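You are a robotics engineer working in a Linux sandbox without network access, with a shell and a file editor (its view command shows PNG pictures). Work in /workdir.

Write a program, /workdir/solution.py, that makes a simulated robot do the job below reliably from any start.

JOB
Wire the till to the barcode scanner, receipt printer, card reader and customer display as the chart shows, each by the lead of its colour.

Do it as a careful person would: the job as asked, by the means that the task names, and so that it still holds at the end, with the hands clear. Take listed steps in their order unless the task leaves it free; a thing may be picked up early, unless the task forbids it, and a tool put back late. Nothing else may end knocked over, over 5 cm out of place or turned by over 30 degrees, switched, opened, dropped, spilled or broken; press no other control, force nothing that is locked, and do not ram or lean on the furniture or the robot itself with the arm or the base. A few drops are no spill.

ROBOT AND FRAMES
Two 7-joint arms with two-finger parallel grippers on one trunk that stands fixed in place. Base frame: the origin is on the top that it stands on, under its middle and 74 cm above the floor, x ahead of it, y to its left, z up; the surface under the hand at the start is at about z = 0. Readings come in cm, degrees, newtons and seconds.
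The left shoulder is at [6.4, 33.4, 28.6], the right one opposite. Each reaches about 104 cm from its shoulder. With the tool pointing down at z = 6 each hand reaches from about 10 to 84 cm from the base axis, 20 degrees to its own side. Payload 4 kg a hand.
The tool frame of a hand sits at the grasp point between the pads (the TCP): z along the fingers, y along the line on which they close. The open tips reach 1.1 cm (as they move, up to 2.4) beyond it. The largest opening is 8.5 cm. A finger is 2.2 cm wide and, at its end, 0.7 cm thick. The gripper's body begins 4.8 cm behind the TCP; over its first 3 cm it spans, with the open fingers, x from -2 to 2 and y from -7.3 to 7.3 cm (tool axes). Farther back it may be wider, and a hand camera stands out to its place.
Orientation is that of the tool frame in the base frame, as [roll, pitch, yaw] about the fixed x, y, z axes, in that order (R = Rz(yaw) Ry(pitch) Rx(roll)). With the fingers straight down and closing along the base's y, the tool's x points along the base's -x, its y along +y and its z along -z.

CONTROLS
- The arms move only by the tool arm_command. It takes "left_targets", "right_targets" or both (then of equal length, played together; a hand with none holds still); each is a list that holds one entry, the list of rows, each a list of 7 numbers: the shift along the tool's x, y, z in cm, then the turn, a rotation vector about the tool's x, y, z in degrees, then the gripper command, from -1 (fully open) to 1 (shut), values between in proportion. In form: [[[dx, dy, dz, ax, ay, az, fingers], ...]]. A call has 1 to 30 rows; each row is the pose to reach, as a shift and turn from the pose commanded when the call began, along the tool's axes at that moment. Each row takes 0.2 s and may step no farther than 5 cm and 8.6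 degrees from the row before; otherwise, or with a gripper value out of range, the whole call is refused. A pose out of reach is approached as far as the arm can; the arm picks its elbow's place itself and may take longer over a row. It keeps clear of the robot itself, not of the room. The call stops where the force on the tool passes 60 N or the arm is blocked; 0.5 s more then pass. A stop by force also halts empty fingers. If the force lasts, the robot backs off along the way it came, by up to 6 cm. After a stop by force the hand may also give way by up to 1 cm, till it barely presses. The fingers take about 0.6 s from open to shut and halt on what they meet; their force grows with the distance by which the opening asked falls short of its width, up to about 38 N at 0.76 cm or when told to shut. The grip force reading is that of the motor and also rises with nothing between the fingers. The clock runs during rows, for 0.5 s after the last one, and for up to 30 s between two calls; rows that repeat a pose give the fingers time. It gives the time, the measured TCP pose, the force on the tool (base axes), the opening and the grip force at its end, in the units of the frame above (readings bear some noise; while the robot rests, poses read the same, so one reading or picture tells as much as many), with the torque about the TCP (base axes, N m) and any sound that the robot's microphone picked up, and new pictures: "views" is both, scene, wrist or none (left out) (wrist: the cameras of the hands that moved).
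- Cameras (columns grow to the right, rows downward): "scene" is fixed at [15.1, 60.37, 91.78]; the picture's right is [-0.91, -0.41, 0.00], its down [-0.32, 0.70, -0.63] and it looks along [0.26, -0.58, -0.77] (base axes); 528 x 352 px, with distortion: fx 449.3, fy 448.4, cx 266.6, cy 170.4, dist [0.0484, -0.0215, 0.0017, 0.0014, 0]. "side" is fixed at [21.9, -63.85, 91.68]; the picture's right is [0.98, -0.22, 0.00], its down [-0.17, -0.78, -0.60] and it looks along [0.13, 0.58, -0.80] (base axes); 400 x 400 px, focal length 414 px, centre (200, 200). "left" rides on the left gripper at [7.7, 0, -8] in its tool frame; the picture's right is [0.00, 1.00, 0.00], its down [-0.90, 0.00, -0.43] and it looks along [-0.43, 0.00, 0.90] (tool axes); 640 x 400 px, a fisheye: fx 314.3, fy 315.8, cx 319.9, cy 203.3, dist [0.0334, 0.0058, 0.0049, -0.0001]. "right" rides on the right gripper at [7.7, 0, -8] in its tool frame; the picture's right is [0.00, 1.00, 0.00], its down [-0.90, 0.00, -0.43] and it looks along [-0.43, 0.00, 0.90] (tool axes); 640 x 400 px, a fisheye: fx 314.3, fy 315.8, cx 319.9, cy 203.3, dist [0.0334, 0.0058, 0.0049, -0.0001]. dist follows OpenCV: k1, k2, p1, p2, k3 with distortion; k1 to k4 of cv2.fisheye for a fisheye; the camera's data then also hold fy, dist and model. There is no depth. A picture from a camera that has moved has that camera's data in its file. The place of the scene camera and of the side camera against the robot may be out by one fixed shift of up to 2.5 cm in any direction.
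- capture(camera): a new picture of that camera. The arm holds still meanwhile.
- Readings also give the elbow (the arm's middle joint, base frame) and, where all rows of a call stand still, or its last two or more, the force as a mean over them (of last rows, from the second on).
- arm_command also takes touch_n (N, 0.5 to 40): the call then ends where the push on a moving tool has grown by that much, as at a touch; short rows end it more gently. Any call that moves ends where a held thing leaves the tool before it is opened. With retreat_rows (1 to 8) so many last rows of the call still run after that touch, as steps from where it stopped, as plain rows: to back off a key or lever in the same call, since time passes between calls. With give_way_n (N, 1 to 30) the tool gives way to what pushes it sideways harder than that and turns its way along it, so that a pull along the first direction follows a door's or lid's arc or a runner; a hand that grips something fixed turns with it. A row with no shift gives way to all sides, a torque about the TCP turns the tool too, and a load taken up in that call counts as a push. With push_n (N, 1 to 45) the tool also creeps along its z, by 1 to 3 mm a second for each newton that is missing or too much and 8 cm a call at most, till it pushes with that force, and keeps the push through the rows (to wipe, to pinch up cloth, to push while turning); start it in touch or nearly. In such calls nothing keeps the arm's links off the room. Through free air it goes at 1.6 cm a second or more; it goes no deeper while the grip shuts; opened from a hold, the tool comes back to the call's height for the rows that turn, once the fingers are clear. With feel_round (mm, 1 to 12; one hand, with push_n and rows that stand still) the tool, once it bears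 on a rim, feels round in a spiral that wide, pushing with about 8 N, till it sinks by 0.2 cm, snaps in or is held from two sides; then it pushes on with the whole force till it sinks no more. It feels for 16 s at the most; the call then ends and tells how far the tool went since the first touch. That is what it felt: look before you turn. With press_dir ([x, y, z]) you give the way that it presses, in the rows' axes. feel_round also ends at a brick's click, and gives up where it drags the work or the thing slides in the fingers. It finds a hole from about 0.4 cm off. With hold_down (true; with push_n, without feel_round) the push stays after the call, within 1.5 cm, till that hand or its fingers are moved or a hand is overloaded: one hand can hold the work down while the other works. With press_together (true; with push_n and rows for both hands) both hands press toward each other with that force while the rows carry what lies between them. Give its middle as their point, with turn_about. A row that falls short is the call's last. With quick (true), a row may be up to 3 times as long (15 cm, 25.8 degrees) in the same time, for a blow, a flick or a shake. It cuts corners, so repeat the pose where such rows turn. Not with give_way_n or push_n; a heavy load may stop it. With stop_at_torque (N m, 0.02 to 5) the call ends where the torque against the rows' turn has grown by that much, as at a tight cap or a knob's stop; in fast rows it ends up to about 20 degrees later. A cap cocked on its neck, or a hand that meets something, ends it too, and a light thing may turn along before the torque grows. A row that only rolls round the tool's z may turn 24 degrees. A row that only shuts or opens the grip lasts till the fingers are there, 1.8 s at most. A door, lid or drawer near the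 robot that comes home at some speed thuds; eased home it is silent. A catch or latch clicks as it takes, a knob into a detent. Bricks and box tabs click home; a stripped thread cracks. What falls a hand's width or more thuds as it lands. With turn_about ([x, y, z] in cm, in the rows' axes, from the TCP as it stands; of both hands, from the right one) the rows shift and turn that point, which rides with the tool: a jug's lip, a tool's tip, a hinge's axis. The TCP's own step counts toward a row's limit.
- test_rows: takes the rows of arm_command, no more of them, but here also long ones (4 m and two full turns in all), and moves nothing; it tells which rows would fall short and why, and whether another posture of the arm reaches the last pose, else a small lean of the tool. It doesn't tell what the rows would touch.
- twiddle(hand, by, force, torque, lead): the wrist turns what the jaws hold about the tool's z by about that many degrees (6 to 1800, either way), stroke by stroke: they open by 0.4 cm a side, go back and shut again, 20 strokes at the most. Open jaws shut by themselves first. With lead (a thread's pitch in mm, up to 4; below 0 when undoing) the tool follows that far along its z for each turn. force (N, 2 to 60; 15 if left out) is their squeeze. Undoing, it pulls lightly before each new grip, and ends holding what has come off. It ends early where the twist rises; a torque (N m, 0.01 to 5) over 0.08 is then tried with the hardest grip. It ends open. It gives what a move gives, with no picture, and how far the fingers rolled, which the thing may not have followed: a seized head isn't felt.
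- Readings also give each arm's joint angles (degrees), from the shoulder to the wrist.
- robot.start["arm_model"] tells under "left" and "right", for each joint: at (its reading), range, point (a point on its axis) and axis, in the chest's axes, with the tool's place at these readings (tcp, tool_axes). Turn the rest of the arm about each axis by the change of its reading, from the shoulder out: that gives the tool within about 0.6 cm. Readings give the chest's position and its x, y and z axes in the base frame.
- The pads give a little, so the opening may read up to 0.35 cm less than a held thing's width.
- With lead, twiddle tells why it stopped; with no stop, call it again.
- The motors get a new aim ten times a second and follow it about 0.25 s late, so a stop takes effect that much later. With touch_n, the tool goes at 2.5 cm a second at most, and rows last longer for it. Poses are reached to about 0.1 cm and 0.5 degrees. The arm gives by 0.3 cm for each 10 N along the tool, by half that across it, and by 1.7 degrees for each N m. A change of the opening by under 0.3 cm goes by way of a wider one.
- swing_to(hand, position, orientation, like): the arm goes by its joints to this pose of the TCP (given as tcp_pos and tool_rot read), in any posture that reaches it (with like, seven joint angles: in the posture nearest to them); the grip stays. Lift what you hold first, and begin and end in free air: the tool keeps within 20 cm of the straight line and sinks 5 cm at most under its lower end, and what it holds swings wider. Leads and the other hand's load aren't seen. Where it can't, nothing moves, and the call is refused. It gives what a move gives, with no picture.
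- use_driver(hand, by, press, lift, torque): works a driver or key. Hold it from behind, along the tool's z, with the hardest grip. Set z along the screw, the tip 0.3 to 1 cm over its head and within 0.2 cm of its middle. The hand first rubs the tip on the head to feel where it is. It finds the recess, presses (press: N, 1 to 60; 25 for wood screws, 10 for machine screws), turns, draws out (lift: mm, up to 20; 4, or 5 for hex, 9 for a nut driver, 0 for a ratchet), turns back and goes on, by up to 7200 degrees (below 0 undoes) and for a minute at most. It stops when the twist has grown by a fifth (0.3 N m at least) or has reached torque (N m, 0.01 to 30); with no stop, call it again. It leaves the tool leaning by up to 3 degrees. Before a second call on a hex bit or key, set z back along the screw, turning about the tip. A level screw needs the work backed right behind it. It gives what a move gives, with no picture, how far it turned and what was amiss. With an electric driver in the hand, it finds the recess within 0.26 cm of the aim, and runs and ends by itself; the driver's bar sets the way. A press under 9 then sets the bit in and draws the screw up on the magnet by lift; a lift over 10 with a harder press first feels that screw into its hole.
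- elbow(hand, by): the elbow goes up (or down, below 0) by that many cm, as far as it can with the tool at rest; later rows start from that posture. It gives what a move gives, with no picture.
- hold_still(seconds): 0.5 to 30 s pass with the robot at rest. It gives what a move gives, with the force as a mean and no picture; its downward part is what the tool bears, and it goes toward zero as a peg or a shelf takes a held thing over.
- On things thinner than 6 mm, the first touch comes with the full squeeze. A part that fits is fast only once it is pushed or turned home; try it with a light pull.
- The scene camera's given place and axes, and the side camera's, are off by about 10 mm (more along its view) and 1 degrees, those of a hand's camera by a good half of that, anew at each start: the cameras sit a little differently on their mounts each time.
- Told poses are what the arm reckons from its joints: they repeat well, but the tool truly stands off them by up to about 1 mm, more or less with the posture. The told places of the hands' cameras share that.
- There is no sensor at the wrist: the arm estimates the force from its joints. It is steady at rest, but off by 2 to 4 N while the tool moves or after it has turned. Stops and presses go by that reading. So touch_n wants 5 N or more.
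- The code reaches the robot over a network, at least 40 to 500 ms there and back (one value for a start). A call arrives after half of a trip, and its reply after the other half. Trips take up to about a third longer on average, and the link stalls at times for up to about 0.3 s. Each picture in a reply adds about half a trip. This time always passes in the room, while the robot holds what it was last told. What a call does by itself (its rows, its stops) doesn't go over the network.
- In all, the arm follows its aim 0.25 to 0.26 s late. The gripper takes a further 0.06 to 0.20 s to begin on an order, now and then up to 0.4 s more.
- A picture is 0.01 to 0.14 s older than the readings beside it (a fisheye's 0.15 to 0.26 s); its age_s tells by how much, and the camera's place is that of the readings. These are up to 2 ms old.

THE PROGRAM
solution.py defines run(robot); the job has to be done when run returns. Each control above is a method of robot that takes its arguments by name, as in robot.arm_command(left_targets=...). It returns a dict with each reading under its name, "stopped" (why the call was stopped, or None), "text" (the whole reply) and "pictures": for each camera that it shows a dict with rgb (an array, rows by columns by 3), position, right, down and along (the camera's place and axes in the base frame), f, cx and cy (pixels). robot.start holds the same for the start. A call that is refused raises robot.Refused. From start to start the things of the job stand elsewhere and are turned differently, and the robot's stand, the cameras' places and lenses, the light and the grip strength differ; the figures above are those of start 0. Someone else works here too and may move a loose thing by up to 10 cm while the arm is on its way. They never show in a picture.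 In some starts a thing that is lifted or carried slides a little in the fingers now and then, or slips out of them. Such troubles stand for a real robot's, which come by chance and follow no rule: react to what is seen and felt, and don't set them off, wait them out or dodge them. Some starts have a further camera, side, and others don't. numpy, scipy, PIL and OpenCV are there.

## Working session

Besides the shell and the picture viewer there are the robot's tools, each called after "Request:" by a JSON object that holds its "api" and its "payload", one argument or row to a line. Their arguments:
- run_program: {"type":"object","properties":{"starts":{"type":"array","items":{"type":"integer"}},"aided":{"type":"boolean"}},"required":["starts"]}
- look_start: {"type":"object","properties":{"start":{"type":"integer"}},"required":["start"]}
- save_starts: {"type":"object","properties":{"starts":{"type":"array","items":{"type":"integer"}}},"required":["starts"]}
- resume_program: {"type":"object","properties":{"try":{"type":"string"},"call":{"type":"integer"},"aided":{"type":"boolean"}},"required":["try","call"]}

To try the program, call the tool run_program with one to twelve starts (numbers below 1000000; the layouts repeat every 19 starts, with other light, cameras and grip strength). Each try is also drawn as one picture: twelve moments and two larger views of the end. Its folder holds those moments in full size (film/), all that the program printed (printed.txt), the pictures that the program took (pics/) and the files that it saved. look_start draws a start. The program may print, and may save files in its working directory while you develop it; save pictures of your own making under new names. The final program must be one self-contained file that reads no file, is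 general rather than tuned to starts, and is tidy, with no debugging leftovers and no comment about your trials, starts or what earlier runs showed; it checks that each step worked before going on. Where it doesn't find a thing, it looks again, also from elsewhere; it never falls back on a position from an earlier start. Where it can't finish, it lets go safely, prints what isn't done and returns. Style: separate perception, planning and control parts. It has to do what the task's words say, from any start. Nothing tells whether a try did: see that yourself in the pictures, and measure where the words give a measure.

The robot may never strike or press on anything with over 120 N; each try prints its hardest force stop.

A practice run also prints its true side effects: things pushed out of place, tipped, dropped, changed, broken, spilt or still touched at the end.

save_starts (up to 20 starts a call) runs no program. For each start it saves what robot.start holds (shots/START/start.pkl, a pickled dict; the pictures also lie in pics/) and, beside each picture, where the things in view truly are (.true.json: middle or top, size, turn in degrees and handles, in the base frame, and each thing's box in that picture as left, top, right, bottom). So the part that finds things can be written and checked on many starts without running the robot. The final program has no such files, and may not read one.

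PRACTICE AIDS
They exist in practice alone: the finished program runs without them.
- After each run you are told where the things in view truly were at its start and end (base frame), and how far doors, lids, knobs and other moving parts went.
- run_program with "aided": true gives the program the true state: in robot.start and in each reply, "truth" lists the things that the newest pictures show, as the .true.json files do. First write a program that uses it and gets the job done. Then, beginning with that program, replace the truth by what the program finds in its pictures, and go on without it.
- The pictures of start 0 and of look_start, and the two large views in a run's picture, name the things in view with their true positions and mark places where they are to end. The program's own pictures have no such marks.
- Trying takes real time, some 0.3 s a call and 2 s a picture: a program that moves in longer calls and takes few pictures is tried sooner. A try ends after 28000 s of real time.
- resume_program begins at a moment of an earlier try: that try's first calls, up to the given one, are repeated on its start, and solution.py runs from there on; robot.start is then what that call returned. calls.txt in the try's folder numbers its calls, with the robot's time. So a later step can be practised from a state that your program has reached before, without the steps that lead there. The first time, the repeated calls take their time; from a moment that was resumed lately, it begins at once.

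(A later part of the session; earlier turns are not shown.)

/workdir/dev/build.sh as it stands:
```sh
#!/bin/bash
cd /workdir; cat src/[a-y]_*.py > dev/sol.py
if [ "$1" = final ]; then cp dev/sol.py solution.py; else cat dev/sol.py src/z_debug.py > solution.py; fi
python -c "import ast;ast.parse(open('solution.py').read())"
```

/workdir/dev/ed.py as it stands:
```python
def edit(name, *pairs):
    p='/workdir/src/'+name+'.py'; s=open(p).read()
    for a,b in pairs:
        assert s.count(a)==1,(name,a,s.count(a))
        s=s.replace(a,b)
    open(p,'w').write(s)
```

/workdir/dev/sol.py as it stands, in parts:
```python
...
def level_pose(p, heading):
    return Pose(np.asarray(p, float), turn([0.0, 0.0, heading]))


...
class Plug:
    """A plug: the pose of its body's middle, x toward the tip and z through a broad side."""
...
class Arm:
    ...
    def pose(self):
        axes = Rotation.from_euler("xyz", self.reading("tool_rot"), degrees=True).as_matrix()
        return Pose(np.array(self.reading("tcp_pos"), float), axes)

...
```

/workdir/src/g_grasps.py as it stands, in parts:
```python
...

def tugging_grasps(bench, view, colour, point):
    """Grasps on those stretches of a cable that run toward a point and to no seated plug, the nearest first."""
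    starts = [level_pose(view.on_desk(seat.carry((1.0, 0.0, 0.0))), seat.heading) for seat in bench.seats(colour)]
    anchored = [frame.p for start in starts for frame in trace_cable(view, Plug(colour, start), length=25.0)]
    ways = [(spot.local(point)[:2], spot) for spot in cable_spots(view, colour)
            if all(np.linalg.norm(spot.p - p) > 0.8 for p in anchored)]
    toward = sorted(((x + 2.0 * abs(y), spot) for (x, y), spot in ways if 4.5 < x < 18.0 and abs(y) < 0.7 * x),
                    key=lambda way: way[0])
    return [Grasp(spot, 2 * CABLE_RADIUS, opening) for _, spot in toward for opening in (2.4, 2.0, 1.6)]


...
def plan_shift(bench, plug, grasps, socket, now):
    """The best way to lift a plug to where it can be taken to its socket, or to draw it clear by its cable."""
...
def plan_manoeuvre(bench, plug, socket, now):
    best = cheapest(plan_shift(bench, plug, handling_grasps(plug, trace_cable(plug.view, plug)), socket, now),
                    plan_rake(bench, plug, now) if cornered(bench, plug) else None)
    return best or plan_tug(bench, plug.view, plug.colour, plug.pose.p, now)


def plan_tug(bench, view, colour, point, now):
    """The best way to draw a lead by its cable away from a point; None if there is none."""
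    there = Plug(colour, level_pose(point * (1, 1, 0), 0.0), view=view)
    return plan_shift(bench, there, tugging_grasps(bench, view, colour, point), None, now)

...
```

```bash
cd /workdir && cat src/i_job.py
```

```text
# ======================================================================================
# Control: the job
# ======================================================================================

MOST_STEPS = 60
MOST_SINK, MOST_PITCH = 0.6, 6.0        # how far a plug may have slipped in the fingers and still go in


@dataclass
class Load:
    """What a hand holds: the plug and the grasp as they were on the desk, and the plug in the tool frame."""
    arm: Arm
    plug: Plug
    grasp: Grasp
    in_hand: Pose


class Wiring:
    def __init__(self, robot):
        self.rig, self.bench = Rig(robot), Bench()
        self.failures = Counter()
        self.presses = Counter()
        self.pops = 0           # how many plugs had been heard to come out at the last check
        self.load = None

    # ---- finding things ----

    def first_look(self, arm):
        """Looks over the hand's half of the desk, and finds the camera's place from the fingers."""
        shots = [(self.rig.robot.start["pictures"][arm.hand], arm.pose)]
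        for place in ((30.0, 22.0, 24.0), (26.0, 26.0, 20.0), (30.0, 18.0, 30.0)):
            arm.travel(tool_pose(on_side(arm.hand, place), 0.0, 8.0))
            shots.insert(0, (arm.picture(), arm.pose))
            arm.camera = calibrate_camera(shots)
            if arm.camera is not None:
                return View(shots[0][0], arm.camera, arm.opening)
        raise Setback(f"the {arm.hand} camera doesn't show its fingers clearly")

    def survey(self):
        """Finds the eight sockets, and reads their labels from close by to see which belong together."""
        bench, looked = self.bench, []

        def look_from(*poses):
            view = self.rig.look_from(*poses)
            print("survey view", poses[0].p.round(), len(bench.sockets), view is not None)
            if view is not None:
                bench.note_sockets(view)

        for arm in sorted(self.rig.arms.values(), key=lambda arm: abs(arm.pose.p[1])):
            view = self.first_look(arm)
            bench.note_sockets(view)
            bench.note_plugs(view)
        for back, margin in ((6.0, 0.6), (4.0, 0.4), (3.0, 0.2)):
            while not bench.row() and len(looked) < 16:
                looked.append(next_row_view(bench, looked))
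                look_from(looked[-1])
            for socket in bench.lookalikes():
                look_from(*(socket_view_pose(socket, 0.0, back, 6.0 + back, lean) for lean in (25.0, 12.0)))
            if bench.work_out_wiring(margin):
                return bench.note_drapes()
        raise Setback("the sockets and their labels weren't all found")

    def search(self, colours):
        """Looks over the desk until a plug of one of the colours is found, at last a doubtful one."""
        bench, views = self.bench, []

        def found():
            return any(plug.colour in colours for plug in bench.plugs)

        for pose in search_poses(bench):
            view = None if found() else self.rig.look_from(pose)
            if view is not None:
                print("search", colours, pose.p.round())
                bench.note_plugs(view)
                views.append(view)
        for view in views:
            if not found():
                bench.note_plugs(view, lenient=True)
        for colour in () if found() else sorted(colours):
            bench.suppose_plug(views, colour)

    def look_again(self, plug, view):
        """The plug as the view shows it; None if it is no longer there."""
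        if view is not None:
            self.bench.note_plugs(view)
        same = (seen for seen in self.bench.plugs if seen.colour == plug.colour and seen.view is view
                and np.linalg.norm(seen.pose.p - plug.pose.p) < 2.5
                and abs(wrap(seen.pose.heading - plug.pose.heading)) < 25.0)
        seen = min(same, key=lambda seen: np.linalg.norm(seen.pose.p - plug.pose.p), default=None)
        if seen is None:
            self.bench.plugs = [other for other in self.bench.plugs if other is not plug]
            self.bench.missed.append(replace(plug, view=None))
            print("  stale", [(p.pose.p.round(1), round(p.pose.heading), round(p.score, 2)) for p in self.bench.plugs if p.colour == plug.colour])
        return seen

    def check_ports(self):
        """Looks at all plugged ports; gives those that weren't seen to hold their plug.

        These count as empty where as many plugs were heard to come out.
        """
        unsure, self.pops = set(self.bench.filled), self.rig.heard("pop")
        for port, aside in product(sorted(unsure, key=lambda port: self.bench.ports[port].p[1]), (0.0, 8.0, -8.0)):
            if port in unsure & self.bench.filled:
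                view = self.rig.look_from(socket_view_pose(self.bench.ports[port], aside, 6.0, 20.0, -8.0))
                unsure = {other for other in unsure if not self.bench.check(other, view)}
        if len(unsure & self.bench.filled) <= self.plugs_lost():
            self.bench.filled -= unsure
        return unsure

    def plugs_lost(self):
        """How many more ports count as filled than plugs were heard to go in and stay."""
        return len(self.bench.filled) - self.rig.heard("snap") + self.rig.heard("pop")

    # ---- taking a plug and laying it down ----

    def grip(self, arm, plug, grasp):
        """Shuts the fingers in the grasp, and checks by their width that they hold something."""
        self.bench.tried.append(grasp.frame.p)
        arm.close_on(grasp.tool, grasp)
        print("  grip", plug.pose.step_to(grasp.frame).round(1)[[0, 1, 5]], round(grasp.opening, 2), round(grasp.crowding, 2), "width", arm.opening)
        if arm.opening < 0.1:
            raise Setback(f"the fingers missed the {plug.colour} lead")
        self.load = Load(arm, plug, grasp, square_in_hand(arm.pose, plug))

    def lift(self):
        arm, plug = self.load.arm, self.load.plug
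        self.bench.tried.pop()
        self.bench.forget(plug)
        arm.reach(arm.pose.shifted(lift_off(plug, self.load.grasp)), step=0.8, rest=0)
        arm.rise(LIFT_HEIGHT, step=2.0)
        if plug.colour in self.bench.drapes:
            self.rig.arms[other_hand(arm.hand)].park()
            print("  undrape", self.bench.drapes)
            for pose in undraping_route(self.bench, arm.pose, self.bench.drapes.pop(plug.colour)):
                arm.move(pose, rest=0)

    def ungrip(self):
        """Leaves the gripped plug where it lies, with the hand close above it."""
        arm, self.load = self.load.arm, None
        arm.release()
        arm.rise(CLOSE_HEIGHT)

    def regrip(self, views):
        """Takes a plug that lies on its edge anew, with the hand rolled."""
        arm, plug = self.load.arm, self.load.plug
        roll = 0.0 if plug.shape.round else roll_of(views, plug)
        print("  roll", roll)
        if abs(roll) < 8.0:
            self.load = None
        else:
            self.rig.arms[other_hand(arm.hand)].park()
            grasp = rolled_grasp(self.bench, arm, plug, roll)
            if grasp is not None:
                self.ungrip()
                self.grip(arm, replace(plug, pose=at_height(plug.pose, rolled(plug, roll).pose.p[2])), grasp)
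                if arm.holds(grasp.width):
                    return
            self.bench.forget(plug)
        raise Setback(f"the fingers don't hold the {plug.colour} plug by its sides")

    def hand_over(self, plan):
        """Passes the load to the other hand."""
        giver, plug, taker = self.load.arm, self.load.plug, self.rig.arms[plan.taker.hand]
        hold = handover_grasps(plug)[1]
        giver.carry([plan.offer], then=backed(plan.offer, 12.0))
        giver.reach(plan.offer)
        taker.travel(plan.taker.route[0], plan.taker.joints)
        try:
            taker.close_on(plan.take, hold)
            print("  taken", taker.opening, giver.opening, taker.reading("contact_force"), giver.reading("contact_force"), plan.take.step_to(taker.pose).round(2))
            if not taker.holds(hold.width):
                raise Setback(f"the {taker.hand} hand didn't get hold of the {plug.colour} plug")
            self.load = Load(taker, plug, hold, square_in_hand(hold.tool, plug))
        finally:
            idle = giver if self.load.arm is taker else taker
            idle.release()
            idle.move(backed(idle.pose, 12.0), step=1.0, rest=0)
            idle.park()

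    def turn_over(self, socket):
        """Gets a plug that lies on its narrow side into a hand the right way round."""
        arm, plug = self.load.arm, self.load.plug
        plan = plan_handover(self.bench, plug, socket, self.rig.joints)
        print("  handover", plan and (plan.giver.hand, plan.offer.p.round(), round(plan.giver.cost, 1), round(plan.taker.cost, 1)))
        if plan is None:
            self.lift()
            self.put_away(margin=14.0)
            raise Setback(f"there was no room to turn the {plug.colour} plug over")
        self.ungrip()
        plug = fit_on_side([arm.look()], plug)
        giver, grasp = self.rig.take(plan.giver), handover_grasps(plug)[0]
        self.grip(giver, plug, grasp)
        if not giver.holds(grasp.width):
            self.load = None
            raise Setback(f"the {plug.colour} plug no longer lies on its side")
        self.lift()
        self.hand_over(plan)

    def look_closer(self, arm, plug, grasp):
        """From just above the grasp: the plug's place made surer, and the views that show it."""
        arm.reach(at_height(grasp.tool, CLOSE_HEIGHT), opening=grasp.opening)
        views = [plug.view, arm.look()]
        seen = fit_on_desk(views[1:], plug)
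        if seen.score < DOUBTFUL or np.linalg.norm(seen.pose.p - plug.pose.p) > 0.8:
            self.bench.note_plugs(views[1])
            raise Setback(f"the {plug.colour} plug has moved")
        both = fit_on_desk(views, seen)
        across = plug.pose.step_to(both.pose) * (0.3, 1, 0, 0, 0, 1)
        return replace(plug, pose=plug.pose.nudged(across)), views

    def pick(self, arm, plug, grasp, views, socket):
        """Lifts the plug by its narrow sides; the fingers' width tells how it lies."""
        self.grip(arm, plug, grasp)
        if not plug.shape.round and arm.holds(plug.shape.height):
            return self.turn_over(socket)
        if not arm.holds(grasp.width):
            self.regrip(views)
        self.lift()

    def set_down(self, tool, plug):
        """Lowers the load to the tool's pose or until it touches, and notes where the plug should now lie."""
        arm, self.load = self.load.arm, None
        arm.move(tool.shifted(0.1 * UP), step=0.6, touch_n=8.0)
        arm.release()
        arm.move(backed(arm.pose, CLOSE_HEIGHT - 2.5), rest=0)
        if plug is not None:
            self.bench.plugs.append(replace(plug, twin=None, score=SURE + 0.1))
        if snagged(arm.look()):
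            print("  snagged")
            self.rig.arms[other_hand(arm.hand)].park()
            for pose in shaking_route(self.bench, arm.pose):
                arm.move(pose, touch_n=15.0)
                arm.move(opening=WIDE_OPEN)

    def put_away(self, margin=7.0):
        """Lays the load down on a clear spot near the hand, if it can by the margin away from the appliances."""
        arm = self.load.arm
        arm.rise()
        laying = plan_laying(self.bench, arm.look(), self.load, margin)
        if laying is None:
            raise Setback(f"there is no clear spot for the {self.load.plug.colour} plug")
        route, there = laying
        print("  put away", there.pose.p.round(1))
        for pose in route[:-1]:
            arm.reach(pose, rest=0)
        self.set_down(route[-1], there)

    def let_go(self):
        """Lays down whatever a hand still holds, and lifts both hands clear."""
        if self.load is not None and self.load.arm.opening > 0.15:
            with suppress(Setback):
                self.put_away()
        self.load = None
        for arm in self.rig.arms.values():
            if arm.asked_opening == 0.0:
                if arm.opening > 0.15 and arm.pose.p[2] > 3.5:
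                    arm.move(at_height(arm.pose, 2.7), step=1.0, touch_n=8.0)
                arm.release()
            arm.rise()

    def rake(self, arm, start, end):
        self.bench.tried.append(start.p)
        arm.reach(start.shifted(2.5 * UP), opening=0.0, step=3.0)
        arm.move(start, step=0.4, touch_n=6.0)
        arm.move(at_height(end, min(arm.pose.p[2], end.p[2] + 0.3)), step=0.6, touch_n=15.0)
        arm.move(arm.pose.shifted(0.4 * (start.p - end.p) / np.linalg.norm(start.p - end.p)), rest=0)
        arm.move(at_height(arm.pose, 8.0), opening=0.5, rest=0)

    def shift(self, move, plug, result):
        """Carries out a manoeuvre on the plug, which is then expected at the result."""
        print("  shift" if move.grasp else "  rake", round(move.cost, 2), move.route[0].p.round(1), move.route[-1].p.round(1), move.task.hand, round(plug.score, 2))
        arm = self.rig.take(move.task)
        self.bench.shifts[plug.colour] += 1
        if move.grasp is None:
            self.rake(arm, *move.route)
            self.bench.forget(plug)
            self.bench.plugs.append(result)
        else:
            self.grip(arm, plug, move.grasp)
            self.bench.forget(plug)
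            if not all(arm.move(pose, step=1.0, rest=0, touch_n=9.0) for pose in move.route[1:-1]):
                self.set_down(at_height(arm.pose, move.route[-1].p[2]), None)
                raise Setback(f"the {plug.colour} lead is caught")
            self.set_down(move.route[-1], result)

    def worth_it(self, move, port):
        """Whether to risk a manoeuvre; a poor one is taken only after the port has been put off."""
        return move is not None and move.cost < 2.0 + self.failures[port]

    def free(self, plug, port):
        """Moves a plug that can't be taken to its socket from where it lies; a view from aside shows more cable."""
        socket = self.bench.ports[port]
        move = plan_manoeuvre(self.bench, plug, socket, self.rig.able_at(plug.pose.p))
        if move is None or move.cost > 0.55:
            seen = self.look_again(plug, self.rig.look_from(*overhead_poses(plug)[1:]))
            print("  aside", move and move.cost, seen is not None)
            move = cheapest(move, seen and plan_manoeuvre(self.bench, seen, socket, self.rig.able_at(plug.pose.p)))
        if not self.worth_it(move, port):
            self.bench.forget(plug)
            raise Setback(f"there is no way to get at the {plug.colour} plug")
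        self.shift(move, plug, move.result)

    def dig_out(self, plug, port, view):
        """Draws a lead by its cable from under what hides its plug, and looks for that plug there."""
        move = plan_tug(self.bench, view, plug.colour, plug.pose.p, self.rig.joints)
        if not self.worth_it(move, port):
            raise Setback(f"there is no way to uncover the {plug.colour} plug")
        self.shift(move, plug, None)
        view = self.rig.look_from(*overhead_poses(replace(move.result, pose=at_height(move.grasp.frame, 0.5))))
        if view is not None:
            self.bench.note_plugs(view)

    def clear_socket(self, socket):
        """Draws away any cable that hangs before a socket."""
        for _ in range(3):
            view = self.rig.look_from(socket_view_pose(socket, 0.0, 5.0, 20.0, -8.0))
            colour = view and cable_before(view, socket)
            print("  before socket", colour)
            move = colour and plan_tug(self.bench, view, colour, socket.p, self.rig.joints)
            if move is None or move.cost > 2.0:
                return
            self.shift(move, Plug(colour, level_pose(socket.p, 0.0)), None)

    # ---- plugging in ----

    def sight_socket(self, port):
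        """Carries the plug to where the hand sees its socket, and measures that anew."""
        arm = self.load.arm
        side = np.copysign(7.0, seated_pose(self.bench.ports[port]).local(arm.pose.p)[1])
        for aside, back, height in ((side, 7.0, TRAVEL_HEIGHT), (-side, 7.0, TRAVEL_HEIGHT), (side, 14.0, 22.0)):
            socket = self.bench.ports[port]
            arm.carry([socket_view_pose(socket, y, back, height) for y in (aside, -aside, 0.0)],
                      then=seated_pose(socket) @ self.load.in_hand.inverse())
            ok = self.bench.refresh(port, arm.look())
            print("  sight", ok, socket.p.round(2), round(socket.heading, 1), self.bench.ports[port].p.round(2), round(self.bench.ports[port].heading, 1))
            if ok:
                return

    def line_up(self, socket):
        """Brings the plug before the socket, and from there measures the hole and how the plug sits."""
        load, arm, plug = self.load, self.load.arm, self.load.plug
        arm.reach(seated_pose(socket, 3.5).shifted(6.0 * UP) @ load.in_hand.inverse(), step=3.0, rest=0)
        front = seated_pose(socket, plug.shape.tip + 1.4) @ load.in_hand.inverse()
        arm.reach(front.nudged([0.0, 0.3 * arm.camera.true.p[1], 0.0, 0.0, 0.0, 0.0]), step=1.0, touch_n=15.0)
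        view = arm.look()
        slip = slip_of(view, replace(plug, pose=load.in_hand)) if arm.holds(load.grasp.width) else None
        print("  slip", slip and np.round(slip, 2), arm.opening)
        if slip is None or abs(slip[0]) > MOST_SINK or abs(slip[1]) > MOST_PITCH:
            raise Setback(f"the {plug.colour} plug has slipped in the fingers")
        load.in_hand = load.in_hand.shifted((slip[0] - np.clip(slip[0], -0.06, 0.06)) * UP)
        seen = measure_between_fingers(view, socket, replace(plug, pose=view.tool @ load.in_hand))
        print("  line up", seen and seated_pose(socket).step_to(seated_pose(seen)).round(2))
        if seen is None:
            raise Setback(f"the {plug.colour} plug's socket isn't where it was")
        return seen

    def sweep(self, socket):
        """Comes down close before the socket, to press any cable that hangs there out of the way."""
        tip = socket.shape.tip
        for short, z in ((tip + 1.4, 2.4), (tip + 0.3, 2.4), (tip + 0.3, -1.1), (tip + 0.3, 0.0)):
            pose = seated_pose(socket, short).shifted(z * UP) @ self.load.in_hand.inverse()
            self.load.arm.move(pose, step=0.6, touch_n=8.0)

    def push_home(self, socket):
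        """Pushes the plug in until it snaps; a loose device first slides back against the rail."""
        arm, in_hand, tip = self.load.arm, self.load.in_hand, socket.shape.tip
        snaps = self.rig.heard("snap")
        for short, step in ((tip + 0.3, 0.5), (tip - 0.3, 0.2)):
            arm.move(seated_pose(socket, short) @ in_hand.inverse(), step=step)
        pushes = [{"push_n": 20.0}] * 2 + [{"push_n": 24.0, "feel_round": 4.0}, {"push_n": 26.0}]
        while pushes and seated_pose(socket).local((arm.pose @ in_hand).p)[0] < 3.5:
            before = arm.pose
            arm.push(ahead(socket.heading), **pushes[0])
            print("  push", pushes[0], seated_pose(socket).step_to(arm.pose @ in_hand).round(2), arm.reading("contact_force"), self.rig.sounds[-1])
            if self.rig.heard("snap") > snaps:
                return True
            if (arm.pose.p - before.p) @ ahead(socket.heading) < 0.5:
                pushes.pop(0)
        return False

    def plug_in(self, port):
        bench, arm = self.bench, self.load.arm
        for again in (False, True):
            self.sight_socket(port)
            socket = self.line_up(bench.ports[port])
            if again:
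                self.sweep(socket)
            if self.push_home(socket):
                break
            arm.move(arm.pose.shifted(-4.0 * ahead(socket.heading)), step=0.6)
            arm.rise(LIFT_HEIGHT)
        else:
            self.let_go()
            if port[1] == TILL:
                self.clear_socket(socket)
            raise Setback(f"the {port[0]} plug didn't go home in the {port[1]}")
        bench.filled.add(port)
        bench.shifts[port[0]] = 0
        in_hand, self.load = self.load.in_hand, None
        self.leave_seated(arm, in_hand, port, socket)

    def press_home(self, port):
        """Takes hold of a plug that a pull has left askew or proud of its socket, and pushes it fully home."""
        socket = self.bench.ports[port]
        plug = Plug(port[0], seated_pose(socket, self.bench.proud[port]))
        grasp = body_grasps(plug, (-0.7,))[0]
        tool = grasp.tool.shifted((SOCKET_HEIGHT - plug.shape.height / 2) * UP)
        task = assign(through(socket_view_pose(socket), at_height(tool, LIFT_HEIGHT), tool), self.rig.joints)
        self.presses[port] += 1
        print("  press", port, self.bench.proud[port], task and task.hand)
        if task is not None:
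            arm = self.rig.take(task)
            arm.reach(at_height(tool, LIFT_HEIGHT), opening=grasp.opening, rest=0)
            arm.close_on(tool, grasp)
            in_hand = square_in_hand(arm.pose, plug)
            if arm.opening < 0.1:
                self.bench.filled.discard(port)
            if not arm.holds(grasp.width, spare=0.35):
                arm.release()
                raise Setback(f"the fingers didn't get hold of the {port[0]} plug in the {port[1]}")
            arm.push(ahead(socket.heading), push_n=15.0)
            print("  pressed", seated_pose(socket).step_to(arm.pose @ in_hand).round(2), arm.reading("contact_force"))
            self.leave_seated(arm, in_hand, port, socket)

    def leave_seated(self, arm, in_hand, port, socket):
        """Lets go of a plug that was pushed home, and looks at how it sits and at what lies before it."""
        slid = (arm.pose @ in_hand).p - seated_pose(socket).p
        self.bench.ports[port] = replace(socket, p=socket.p + slid * (1, 1, 0))
        arm.release()
        arm.move(arm.pose.shifted(6.0 * UP - 0.8 * ahead(socket.heading)), rest=0)
        arm.move(socket_view_pose(socket, 0.0, 9.0, 22.0, -8.0), step=4.0, rest=0)
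        view = arm.look()
        self.bench.check(port, view, just_pressed=True)
        self.bench.note_plugs(view)

    # ---- the whole ----

    def connect(self, plug, port):
        """One step toward having this plug in this port."""
        task = assign(plugging_route(plug, self.bench.ports[port]), self.rig.able_at(plug.pose.p))
        print(port, plug.pose.p.round(1), round(plug.pose.heading), round(plug.score, 2), task and (task.hand, round(task.cost, 1)))
        arm = task and self.rig.take(task)
        view = arm.look() if arm else self.rig.look_from(*overhead_poses(plug))
        seen = self.look_again(plug, view)
        grasp = arm and seen and direct_grasp(self.bench, [view], seen, slack=0.6)
        if grasp is not None:
            seen, views = self.look_closer(arm, seen, grasp)
            grasp = direct_grasp(self.bench, views, seen)
        if grasp is not None:
            self.pick(arm, seen, grasp, views, self.bench.ports[port])
            self.plug_in(port)
        elif seen is not None:
            self.free(seen, port)
        elif view is not None and self.bench.buried(plug):
            self.dig_out(plug, port, view)

    def step(self):
        """Goes on with the port that suits best; a lead that is half done comes first."""
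        bench = self.bench
        wanted = {colour for colour, _ in bench.open_ports()}
        half_done = {colour for colour in wanted if len(bench.open_ports(colour)) == 1 and not self.failures[colour]}
        self.search(half_done or wanted)
        self.failures.update(half_done - {plug.colour for plug in bench.plugs})
        task = next_task(bench, self.failures, self.rig.joints)
        if task is None:
            self.failures["search"] += 1
            raise Setback("no loose plug is in sight")
        plug, port = task
        try:
            self.connect(plug, port)
        except Setback:
            self.failures[port] += 1
            raise

    def work(self):
        """Does the job; gives the ports that aren't known to hold their plug."""
        self.survey()
        for port, s in self.bench.ports.items():
            print(port, s.p.round(2), round(s.heading, 1), round(s.error, 2))
        for _ in range(MOST_STEPS):
            try:
                if not self.bench.open_ports() or self.rig.heard("pop") > self.pops and self.plugs_lost() > 0:
                    unsure = self.check_ports()
                proud = [port for port in self.bench.proud if self.presses[port] < 2]
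                if self.bench.open_ports():
                    self.step()
                elif not proud:
                    return sorted(unsure.union(self.bench.proud))
                else:
                    for port in proud:
                        self.press_home(port)
            except Setback as setback:
                print("  SETBACK", setback)
                self.let_go()
                if self.failures["search"] > 1:
                    break
        return self.bench.open_ports()


def run(robot):
    job = Wiring(robot)
    try:
        missing = [f"the {colour} lead isn't seen to be home in the {end}" for colour, end in job.work()]
    except Setback as setback:
        missing = [str(setback)]
    with suppress(Setback):
        job.let_go()
    print("Not done: " + "; ".join(missing) if missing else "All four leads are plugged in at both ends.")
```

```bash
cd /workdir && cat dev/t117.py; cat src/h_arms.py; cat src/z_debug.py
```

```text
from util import *
from tplan import draw_grasp,draw_plug
import json,re
S=pickle.load(open('shots/117/start.pkl','rb')); d='runs/023_start117/'
def pic(n):
    p=json.load(open(d+f'pics/{n}.json')); p['rgb']=cv2.imread(d+f'pics/{n}.png')[...,::-1].copy(); return p
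mount=tp(S,'left').inverse()@told_camera(S['pictures']['left'])
cam=calibrate_camera([(p,told_camera(p)@mount.inverse()) for p in (pic('008_left'),pic('015_left'),S['pictures']['left'])])
b=Bench()
for m in re.finditer(r"#\d+ \('(\w+)', '(\w+)'\) \[([^\]]*)\] (-?[\d.]+) 0\.\d+\n",open(d+'printed.txt').read()):
    b.ports[m[1],m[2]]=Socket(np.array(m[3].split(),float),float(m[4]),SHAPES[m[1]],0.1,np.zeros(2))
s=b.ports['blue',DEVICE]; b.ports['blue',DEVICE]=replace(s,p=s.p+2*ahead(s.heading))
b.filled={(c,e) for c in('green','blue') for e in(TILL,DEVICE)}|{('yellow',TILL)}
now={h:np.array(S[h+'_joint angles']) for h in HANDS}; ims=[]
for n,op in (('205_left',2.9),('207_left',2.9),('222_left',0.5),('225_left',0.5)):
    v=View(pic(n),cam,op); b.plugs=[]; b.note_plugs(v); p=[p for p in b.plugs if p.colour=='yellow'][0]
    cab=trace_cable(v,p); tug=tugging_grasps(b,v,'yellow',p.pose.p)
    m=plan_manoeuvre(b,p,b.ports['yellow',DEVICE],now)
    print(n,p.pose.p.round(1),len(cab),len(tug),[(round(c,2),g.frame.p.round(1)[:2].tolist()) for c,g in sorted(rated(b,[v],p,handling_grasps(p,cab)),key=lambda r:r[0])[:3]],m and (round(m.cost,2),m.grasp is not None,m.route[0].p.round(1),m.route[-1].p.round(1)))
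    im=cv2.resize((255*(v.rgb[...,::-1]/255)**.8).astype(np.uint8),None,fx=1.5,fy=1.5,interpolation=cv2.INTER_CUBIC)
    for f in cab: cv2.circle(im,tuple((v.project(f.p+.3*UP)*1.5).astype(int).tolist()),2,(255,0,255),-1)
    for g in tug[::3]: cv2.circle(im,tuple((v.project(g.frame.p+.3*UP)*1.5).astype(int).tolist()),5,(255,255,0),1)
    if m and m.grasp: draw_grasp(im,v,m.grasp,(255,255,255))
    ims.append(im[::-1,::-1])
montage(ims,2)

# ======================================================================================
# Control: the arms
# ======================================================================================

class Setback(Exception):
    """A step that didn't work out; the job goes on from a fresh look."""


class Rig:
    """The robot: its two arms, its latest readings and what it has heard."""

    def __init__(self, robot):
        self.robot, self.reply, self.sounds = robot, robot.start, []
        self.arms = {hand: Arm(self, hand) for hand in HANDS}

    def call(self, control, **arguments):
        """Runs a control; True if it ran to its end."""
        try:
            self.reply = getattr(self.robot, control)(**arguments)
        except self.robot.Refused as refusal:
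            raise Setback(f"{control} was refused: {refusal}") from None
        self.sounds.append(str(self.reply.get("heard") or ""))
        return not self.reply["stopped"]

    def heard(self, word):
        return sum(sound.count(word) for sound in self.sounds)

    @property
    def joints(self):
        return {hand: arm.joints for hand, arm in self.arms.items()}

    def able_at(self, point):
        """The joint angles of those arms that weren't held up near the point more than once."""
        able = {hand: arm.joints for hand, arm in self.arms.items()
                if sum(np.linalg.norm((place - point)[:2]) < 6.0 for place in arm.held_up) < 2}
        return able or self.joints

    def take(self, task):
        """The assigned arm, brought to the start of its route, with the other one out of the way."""
        arm, idle = self.arms[task.hand], self.arms[other_hand(task.hand)]
        if min(SIDE[task.hand] * (pose.p[1] - idle.pose.p[1]) for pose in [arm.pose, *task.route]) < 32.0:
            idle.park()
        arm.travel(task.route[0], task.joints)
        return arm

    def look_from(self, *poses):
        """A view from the first of the poses that a hand can get to; None if there is no such pose."""
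        routes = ([at_height(pose, max(pose.p[2], TRAVEL_HEIGHT)), pose] for pose in poses)
        for task in filter(None, (assign(route, self.joints) for route in routes)):
            with suppress(Setback):
                arm = self.take(task)
                if task.route[1].p[2] < TRAVEL_HEIGHT:
                    arm.reach(task.route[1], rest=0)
                return arm.look()
        return None


class Arm:
    def __init__(self, rig, hand):
        self.rig, self.hand = rig, hand
        self.asked_opening = WIDE_OPEN
        self.camera = None
        self.held_up = []       # the places that it didn't get to

    def reading(self, name):
        return self.rig.reply[f"{self.hand}_{name}"]

    @property
    def pose(self):
        axes = Rotation.from_euler("xyz", self.reading("tool_rot"), degrees=True).as_matrix()
        return Pose(np.array(self.reading("tcp_pos"), float), axes)

    @property
    def joints(self):
        return np.array(self.reading("joint angles"), float)

    @property
    def opening(self):
        return self.reading("width")

    def move(self, goal=None, opening=None, step=2.0, rest=2, **options):
        """Straight to the goal, step cm a row, then rest rows still. False if it was stopped."""
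        if opening is not None:
            self.asked_opening = opening
        fingers = float(np.clip(1.0 - 2.0 * self.asked_opening / WIDE_OPEN, -1.0, 1.0))
        way = np.zeros(6) if goal is None else self.pose.step_to(goal)
        count = max(np.linalg.norm(way[:3]) / step, np.linalg.norm(way[3:]) / 6.0, goal is not None)
        count = int(min(np.ceil(count), 30 - rest))
        shares = [k / count for k in range(1, count + 1)] + [1.0] * rest
        rows = [[*map(float, way * share), fingers] for share in shares]
        return self.rig.call("arm_command", **{f"{self.hand}_targets": [rows], "views": "none", **options})

    def reach(self, goal, **options):
        """A move that has to arrive."""
        if not self.move(goal, **options) or np.linalg.norm(self.pose.p - goal.p) > 1.0:
            self.held_up.append(goal.p)
            raise Setback(f"the {self.hand} hand was held up on its way")

    def swing_to(self, pose, joints):
        """Into a posture by the joints. False if the robot finds no way there."""
        angles = Rotation.from_matrix(pose.R).as_euler("xyz", degrees=True)
        try:
            arrived = self.rig.call("swing_to", hand=self.hand, position=pose.p.tolist(),
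                                    orientation=angles.tolist(), like=joints.tolist())
        except Setback as why:
            print("  swing refused", why, self.hand, self.pose.p.round(), self.joints.round(), pose.p.round(), joints.round())
            return False
        if not arrived:
            raise Setback(f"the {self.hand} arm was stopped: {self.rig.reply['stopped']}")
        return True

    def swing(self, poses, chain):
        """Along planned postures, in as few swings as keep the tool near its way; straight where it can't swing."""
        for pose, joints, following in zip(poses, chain, [*chain[1:], None]):
            if following is None or np.abs(following - self.joints)[:6].max() > 45.0:
                if not self.swing_to(pose, joints):
                    self.reach(pose, step=3.0, rest=0)

    def carry(self, goals, then):
        """Takes what the hand holds to the first goal from which it can go on to then."""
        for goal in goals:
            route = line(self.pose, goal) + [goal]
            chain, cost = plan_postures(self.hand, route + line(goal, then), start=self.joints)
            if np.isfinite(cost):
                return self.swing(route, chain[:len(route)])
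        self.reach(goals[0], step=3.0)

    def close_on(self, tool, grasp):
        """Comes down round what lies at the tool's pose, and shuts the fingers on it, on a plug gently at first."""
        self.reach(backed(tool, APPROACH), opening=grasp.opening, step=3.0)
        self.move(tool, step=0.5, touch_n=10.0)
        if tool.local(self.pose.p)[2] < -0.45:
            raise Setback(f"the {self.hand} fingers came down on something")
        for opening in [grasp.width - 0.3] * grasp.on_body + [0.0]:
            if not self.move(opening=opening, rest=1):
                self.release()
                raise Setback(f"the {self.hand} fingers were stopped as they shut")

    def push(self, direction, **options):
        self.move(rest=8, press_dir=(self.pose.R.T @ direction).tolist(), **options)

    def holds(self, width, spare=0.07):
        """Whether the fingers are shut on a thing of that width, with no cable pinched beside it."""
        return -0.14 < self.opening - width < spare

    def release(self):
        self.move(opening=self.opening + 1.2, rest=1)

    def rise(self, z=TRAVEL_HEIGHT, step=4.0):
        """Straight up to a height; an arm at full stretch then draws in toward its shoulder to get there."""
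        for share in (0.0, 0.1):
            if self.pose.p[2] < z - 1.0:
                inward = on_side(self.hand, SHOULDER) - self.pose.p
                self.move(at_height(self.pose.shifted(share * inward), z), step=step, rest=0)

    def travel(self, goal, joints=None):
        """Takes the empty hand to a goal at travel height or above; it changes posture at a hub."""
        self.rise()
        route = line(self.pose, goal) + [goal] * 2
        chain, cost = plan_postures(self.hand, route, start=self.joints, end=joints, spin=True)
        if np.isfinite(cost):
            return self.swing(route, chain)
        for hub in hub_poses(self.hand):
            route = through(hub, goal)
            chain, cost = plan_postures(self.hand, route, near=self.joints, end=joints, spin=True)
            if np.isfinite(cost):
                self.rise(hub.p[2] - 6.0)
                lean = Rotation.align_vectors(hub.R[:, 2], self.pose.R[:, 2])[0].as_matrix()
                self.move(Pose(hub.p, lean @ self.pose.R), step=4.0, rest=0)
                if self.swing_to(hub, chain[0]):
                    return self.swing(route, chain)
        raise Setback(f"the {self.hand} hand can't get to {goal.p.round()}")

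    def park(self):
        """Out to its own side, turned whichever way is least trouble."""
        spot = on_side(self.hand, PARK)
        if np.linalg.norm(self.pose.p - spot) > 3.0:
            self.rise()
            goals = [tool_pose(spot, heading) for heading in range(0, 360, 45)]
            self.travel(min(goals, key=lambda g: plan_postures(self.hand, line(self.pose, g), start=self.joints)[1]))

    def picture(self):
        self.move(views="wrist")
        return self.rig.reply["pictures"][self.hand]

    def look(self):
        return View(self.picture(), self.camera, self.opening)


import pickle as _pk, time as _t, traceback as _tb
_run = run
class _Spy:
    def __init__(s, r):
        s.r = r; s.start = r.start; s.Refused = r.Refused; s.log = [s.slim(r.start, 'start', {})]
    def slim(s, rep, name, kw):
        d = {k: v for k, v in rep.items() if k != 'pictures'}
        d['pictures'] = {h: {k: v for k, v in p.items() if k != 'rgb'} for h, p in (rep.get('pictures') or {}).items()}
        d['call'] = (name, kw); d['wall'] = _t.time()
        return d
    def __getattr__(s, name):
        def f(**kw):
            rep = getattr(s.r, name)(**kw); s.log.append(s.slim(rep, name, kw))
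            if rep.get('heard') or rep['stopped']: _print(f'      #{len(s.log)-1}', name, rep.get('heard'), rep['stopped'])
            return rep
        return f
_STATE = None
def _restore(job):
    S = _STATE; A = np.array
    for h, (pic, told, true, desk) in S['cams'].items():
        arm = job.rig.arms[h]
        arm.camera = Camera(Lens(pic), Pose(A(told[0]), A(told[1])), Pose(A(true[0]), A(true[1])), A(desk))
        arm.asked_opening = max(arm.opening, 2.5)
    for port, (p, heading) in S['ports'].items():
        job.bench.ports[port] = Socket(A(p), heading, SHAPES[port[0]], 0.1, np.zeros(2))
    job.bench.filled = set(S['filled'])
    job.let_go()
_print = print
_spy = None
def print(*a): _print(f'#{len(_spy.log)-1}', *a)
def run(robot):
    global _spy
    np.set_printoptions(suppress=True, linewidth=200)
    _spy = _Spy(robot); t0 = _t.time()
    try:
        if _STATE: Wiring.survey = _restore
        _run(_spy)
    except Exception:
        _print(_tb.format_exc())
    _print('wall', round(_t.time() - t0), 'cpu', round(_t.process_time()), 'sim', _spy.log[-1]['time'], 'rss', __import__('resource').getrusage(0).ru_maxrss // 1024, 'calls', len(_spy.log), 'pics', sum(len(r['pictures']) for r in _spy.log))
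    _pk.dump(_spy.log, open('slim.pkl', 'wb'))
```

```bash
cd /workdir && cat dev/ed.py && python - <<'EOF'
import sys; sys.path.insert(0,'dev')
from ed import edit
edit('src/g_grasps.py', '''def tugging_grasps(bench, view, colour, point):
    """Grasps on those stretches of a cable that run toward a point and to no seated plug, the nearest first."""''',
'''def tugging_grasps(bench, view, colour, point, spread):
    """Grasps on the stretches of a cable that run toward a point, within spread degrees, and to no seated plug."""''')
edit('src/g_grasps.py', '''    toward = sorted(((x + 2.0 * abs(y), spot) for (x, y), spot in ways if 4.5 < x < 18.0 and abs(y) < 0.7 * x),
                    key=lambda way: way[0])''',
'''    toward = sorted(((x + 2.0 * abs(y), spot) for (x, y), spot in ways
                     if 4.5 < np.hypot(x, y) < 19.0 and np.degrees(np.arctan2(abs(y), x)) < spread), key=lambda way: way[0])''')
edit('src/g_grasps.py', '''    return best or plan_tug(bench, plug.view, plug.colour, plug.pose.p, now)


def plan_tug(bench, view, colour, point, now):
    """The best way to draw a lead by its cable away from a point; None if there is none."""
    there = Plug(colour, level_pose(point * (1, 1, 0), 0.0), view=view)
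    return plan_shift(bench, there, tugging_grasps(bench, view, colour, point), None, now)''',
'''    tugs = (plan_tug(bench, plug.view, plug.colour, plug.pose.p, now, spread) for spread in (35.0, 60.0, 90.0))
    return best or next(filter(None, tugs), None)


def plan_tug(bench, view, colour, point, now, spread=35.0):
    """The best way to draw a lead by its cable away from a point; None if there is none."""
    there = Plug(colour, level_pose(point * (1, 1, 0), 0.0), view=view)
    return plan_shift(bench, there, tugging_grasps(bench, view, colour, point, spread), None, now)''')
EOF
sed -i "s/tugging_grasps(b,v,'yellow',p.pose.p)/tugging_grasps(b,v,'yellow',p.pose.p,90)/" dev/t117.py; dev/build.sh && python dev/t117.py
```

```text
def edit(name, *pairs):
    p='/workdir/src/'+name+'.py'; s=open(p).read()
    for a,b in pairs:
        assert s.count(a)==1,(name,a,s.count(a))
        s=s.replace(a,b)
    open(p,'w').write(s)Traceback (most recent call last):
  File "<stdin>", line 3, in <module>
  File "/workdir/dev/ed.py", line 2, in edit
    p='/workdir/src/'+name+'.py'; s=open(p).read()
                                    ~~~~^^^
FileNotFoundError: [Errno 2] No such file or directory: '/workdir/src/src/g_grasps.py.py'
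Traceback (most recent call last):
  File "/workdir/dev/t117.py", line 17, in <module>
    cab=trace_cable(v,p); tug=tugging_grasps(b,v,'yellow',p.pose.p,90)
                              ~~~~~~~~~~~~~~^^^^^^^^^^^^^^^^^^^^^^^^^^
TypeError: tugging_grasps() takes 4 positional arguments but 5 were given
```

```bash
cd /workdir && python - <<'EOF'
import sys; sys.path.insert(0,'dev')
from ed import edit
edit('g_grasps', ('''def tugging_grasps(bench, view, colour, point):
    """Grasps on those stretches of a cable that run toward a point and to no seated plug, the nearest first."""''',
'''def tugging_grasps(bench, view, colour, point, spread):
    """Grasps on the stretches of a cable that run toward a point, within spread degrees, and to no seated plug."""'''),
('''    toward = sorted(((x + 2.0 * abs(y), spot) for (x, y), spot in ways if 4.5 < x < 18.0 and abs(y) < 0.7 * x),
                    key=lambda way: way[0])''',
'''    toward = sorted(((x + 2.0 * abs(y), spot) for (x, y), spot in ways
                     if 4.5 < np.hypot(x, y) < 19.0 and np.degrees(np.arctan2(abs(y), x)) < spread), key=lambda way: way[0])'''),
('''    return best or plan_tug(bench, plug.view, plug.colour, plug.pose.p, now)


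def plan_tug(bench, view, colour, point, now):
    """The best way to draw a lead by its cable away from a point; None if there is none."""
    there = Plug(colour, level_pose(point * (1, 1, 0), 0.0), view=view)
    return plan_shift(bench, there, tugging_grasps(bench, view, colour, point), None, now)''',
'''    tugs = (plan_tug(bench, plug.view, plug.colour, plug.pose.p, now, spread) for spread in (35.0, 60.0, 90.0))
    return best or next(filter(None, tugs), None)


def plan_tug(bench, view, colour, point, now, spread=35.0):
    """The best way to draw a lead by its cable away from a point; None if there is none."""
    there = Plug(colour, level_pose(point * (1, 1, 0), 0.0), view=view)
    return plan_shift(bench, there, tugging_grasps(bench, view, colour, point, spread), None, now)'''))
EOF
dev/build.sh && python dev/t117.py
```

```text
205_left [40.7 -1.8  0.6] 13 120 [] (np.float64(1.06), False, array([41.7, -4.1,  2.6]), array([35.8, -4.2,  2.6]))
207_left [40.8 -1.8  0.6] 17 81 [] (np.float64(1.18), False, array([41.7, -4.1,  2.6]), array([35.7, -4.1,  2.6]))
222_left [41.9  6.5  0.6] 13 90 [] (np.float64(15.57), True, array([28.2,  0.8,  2.4]), array([28.9, -3.1,  2.4]))
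225_left [41.8  6.4  0.6] 0 51 [] (np.float64(14.75), True, array([27.4, -1.8,  2.4]), array([ 27.3, -15.7,   2.4]))
```

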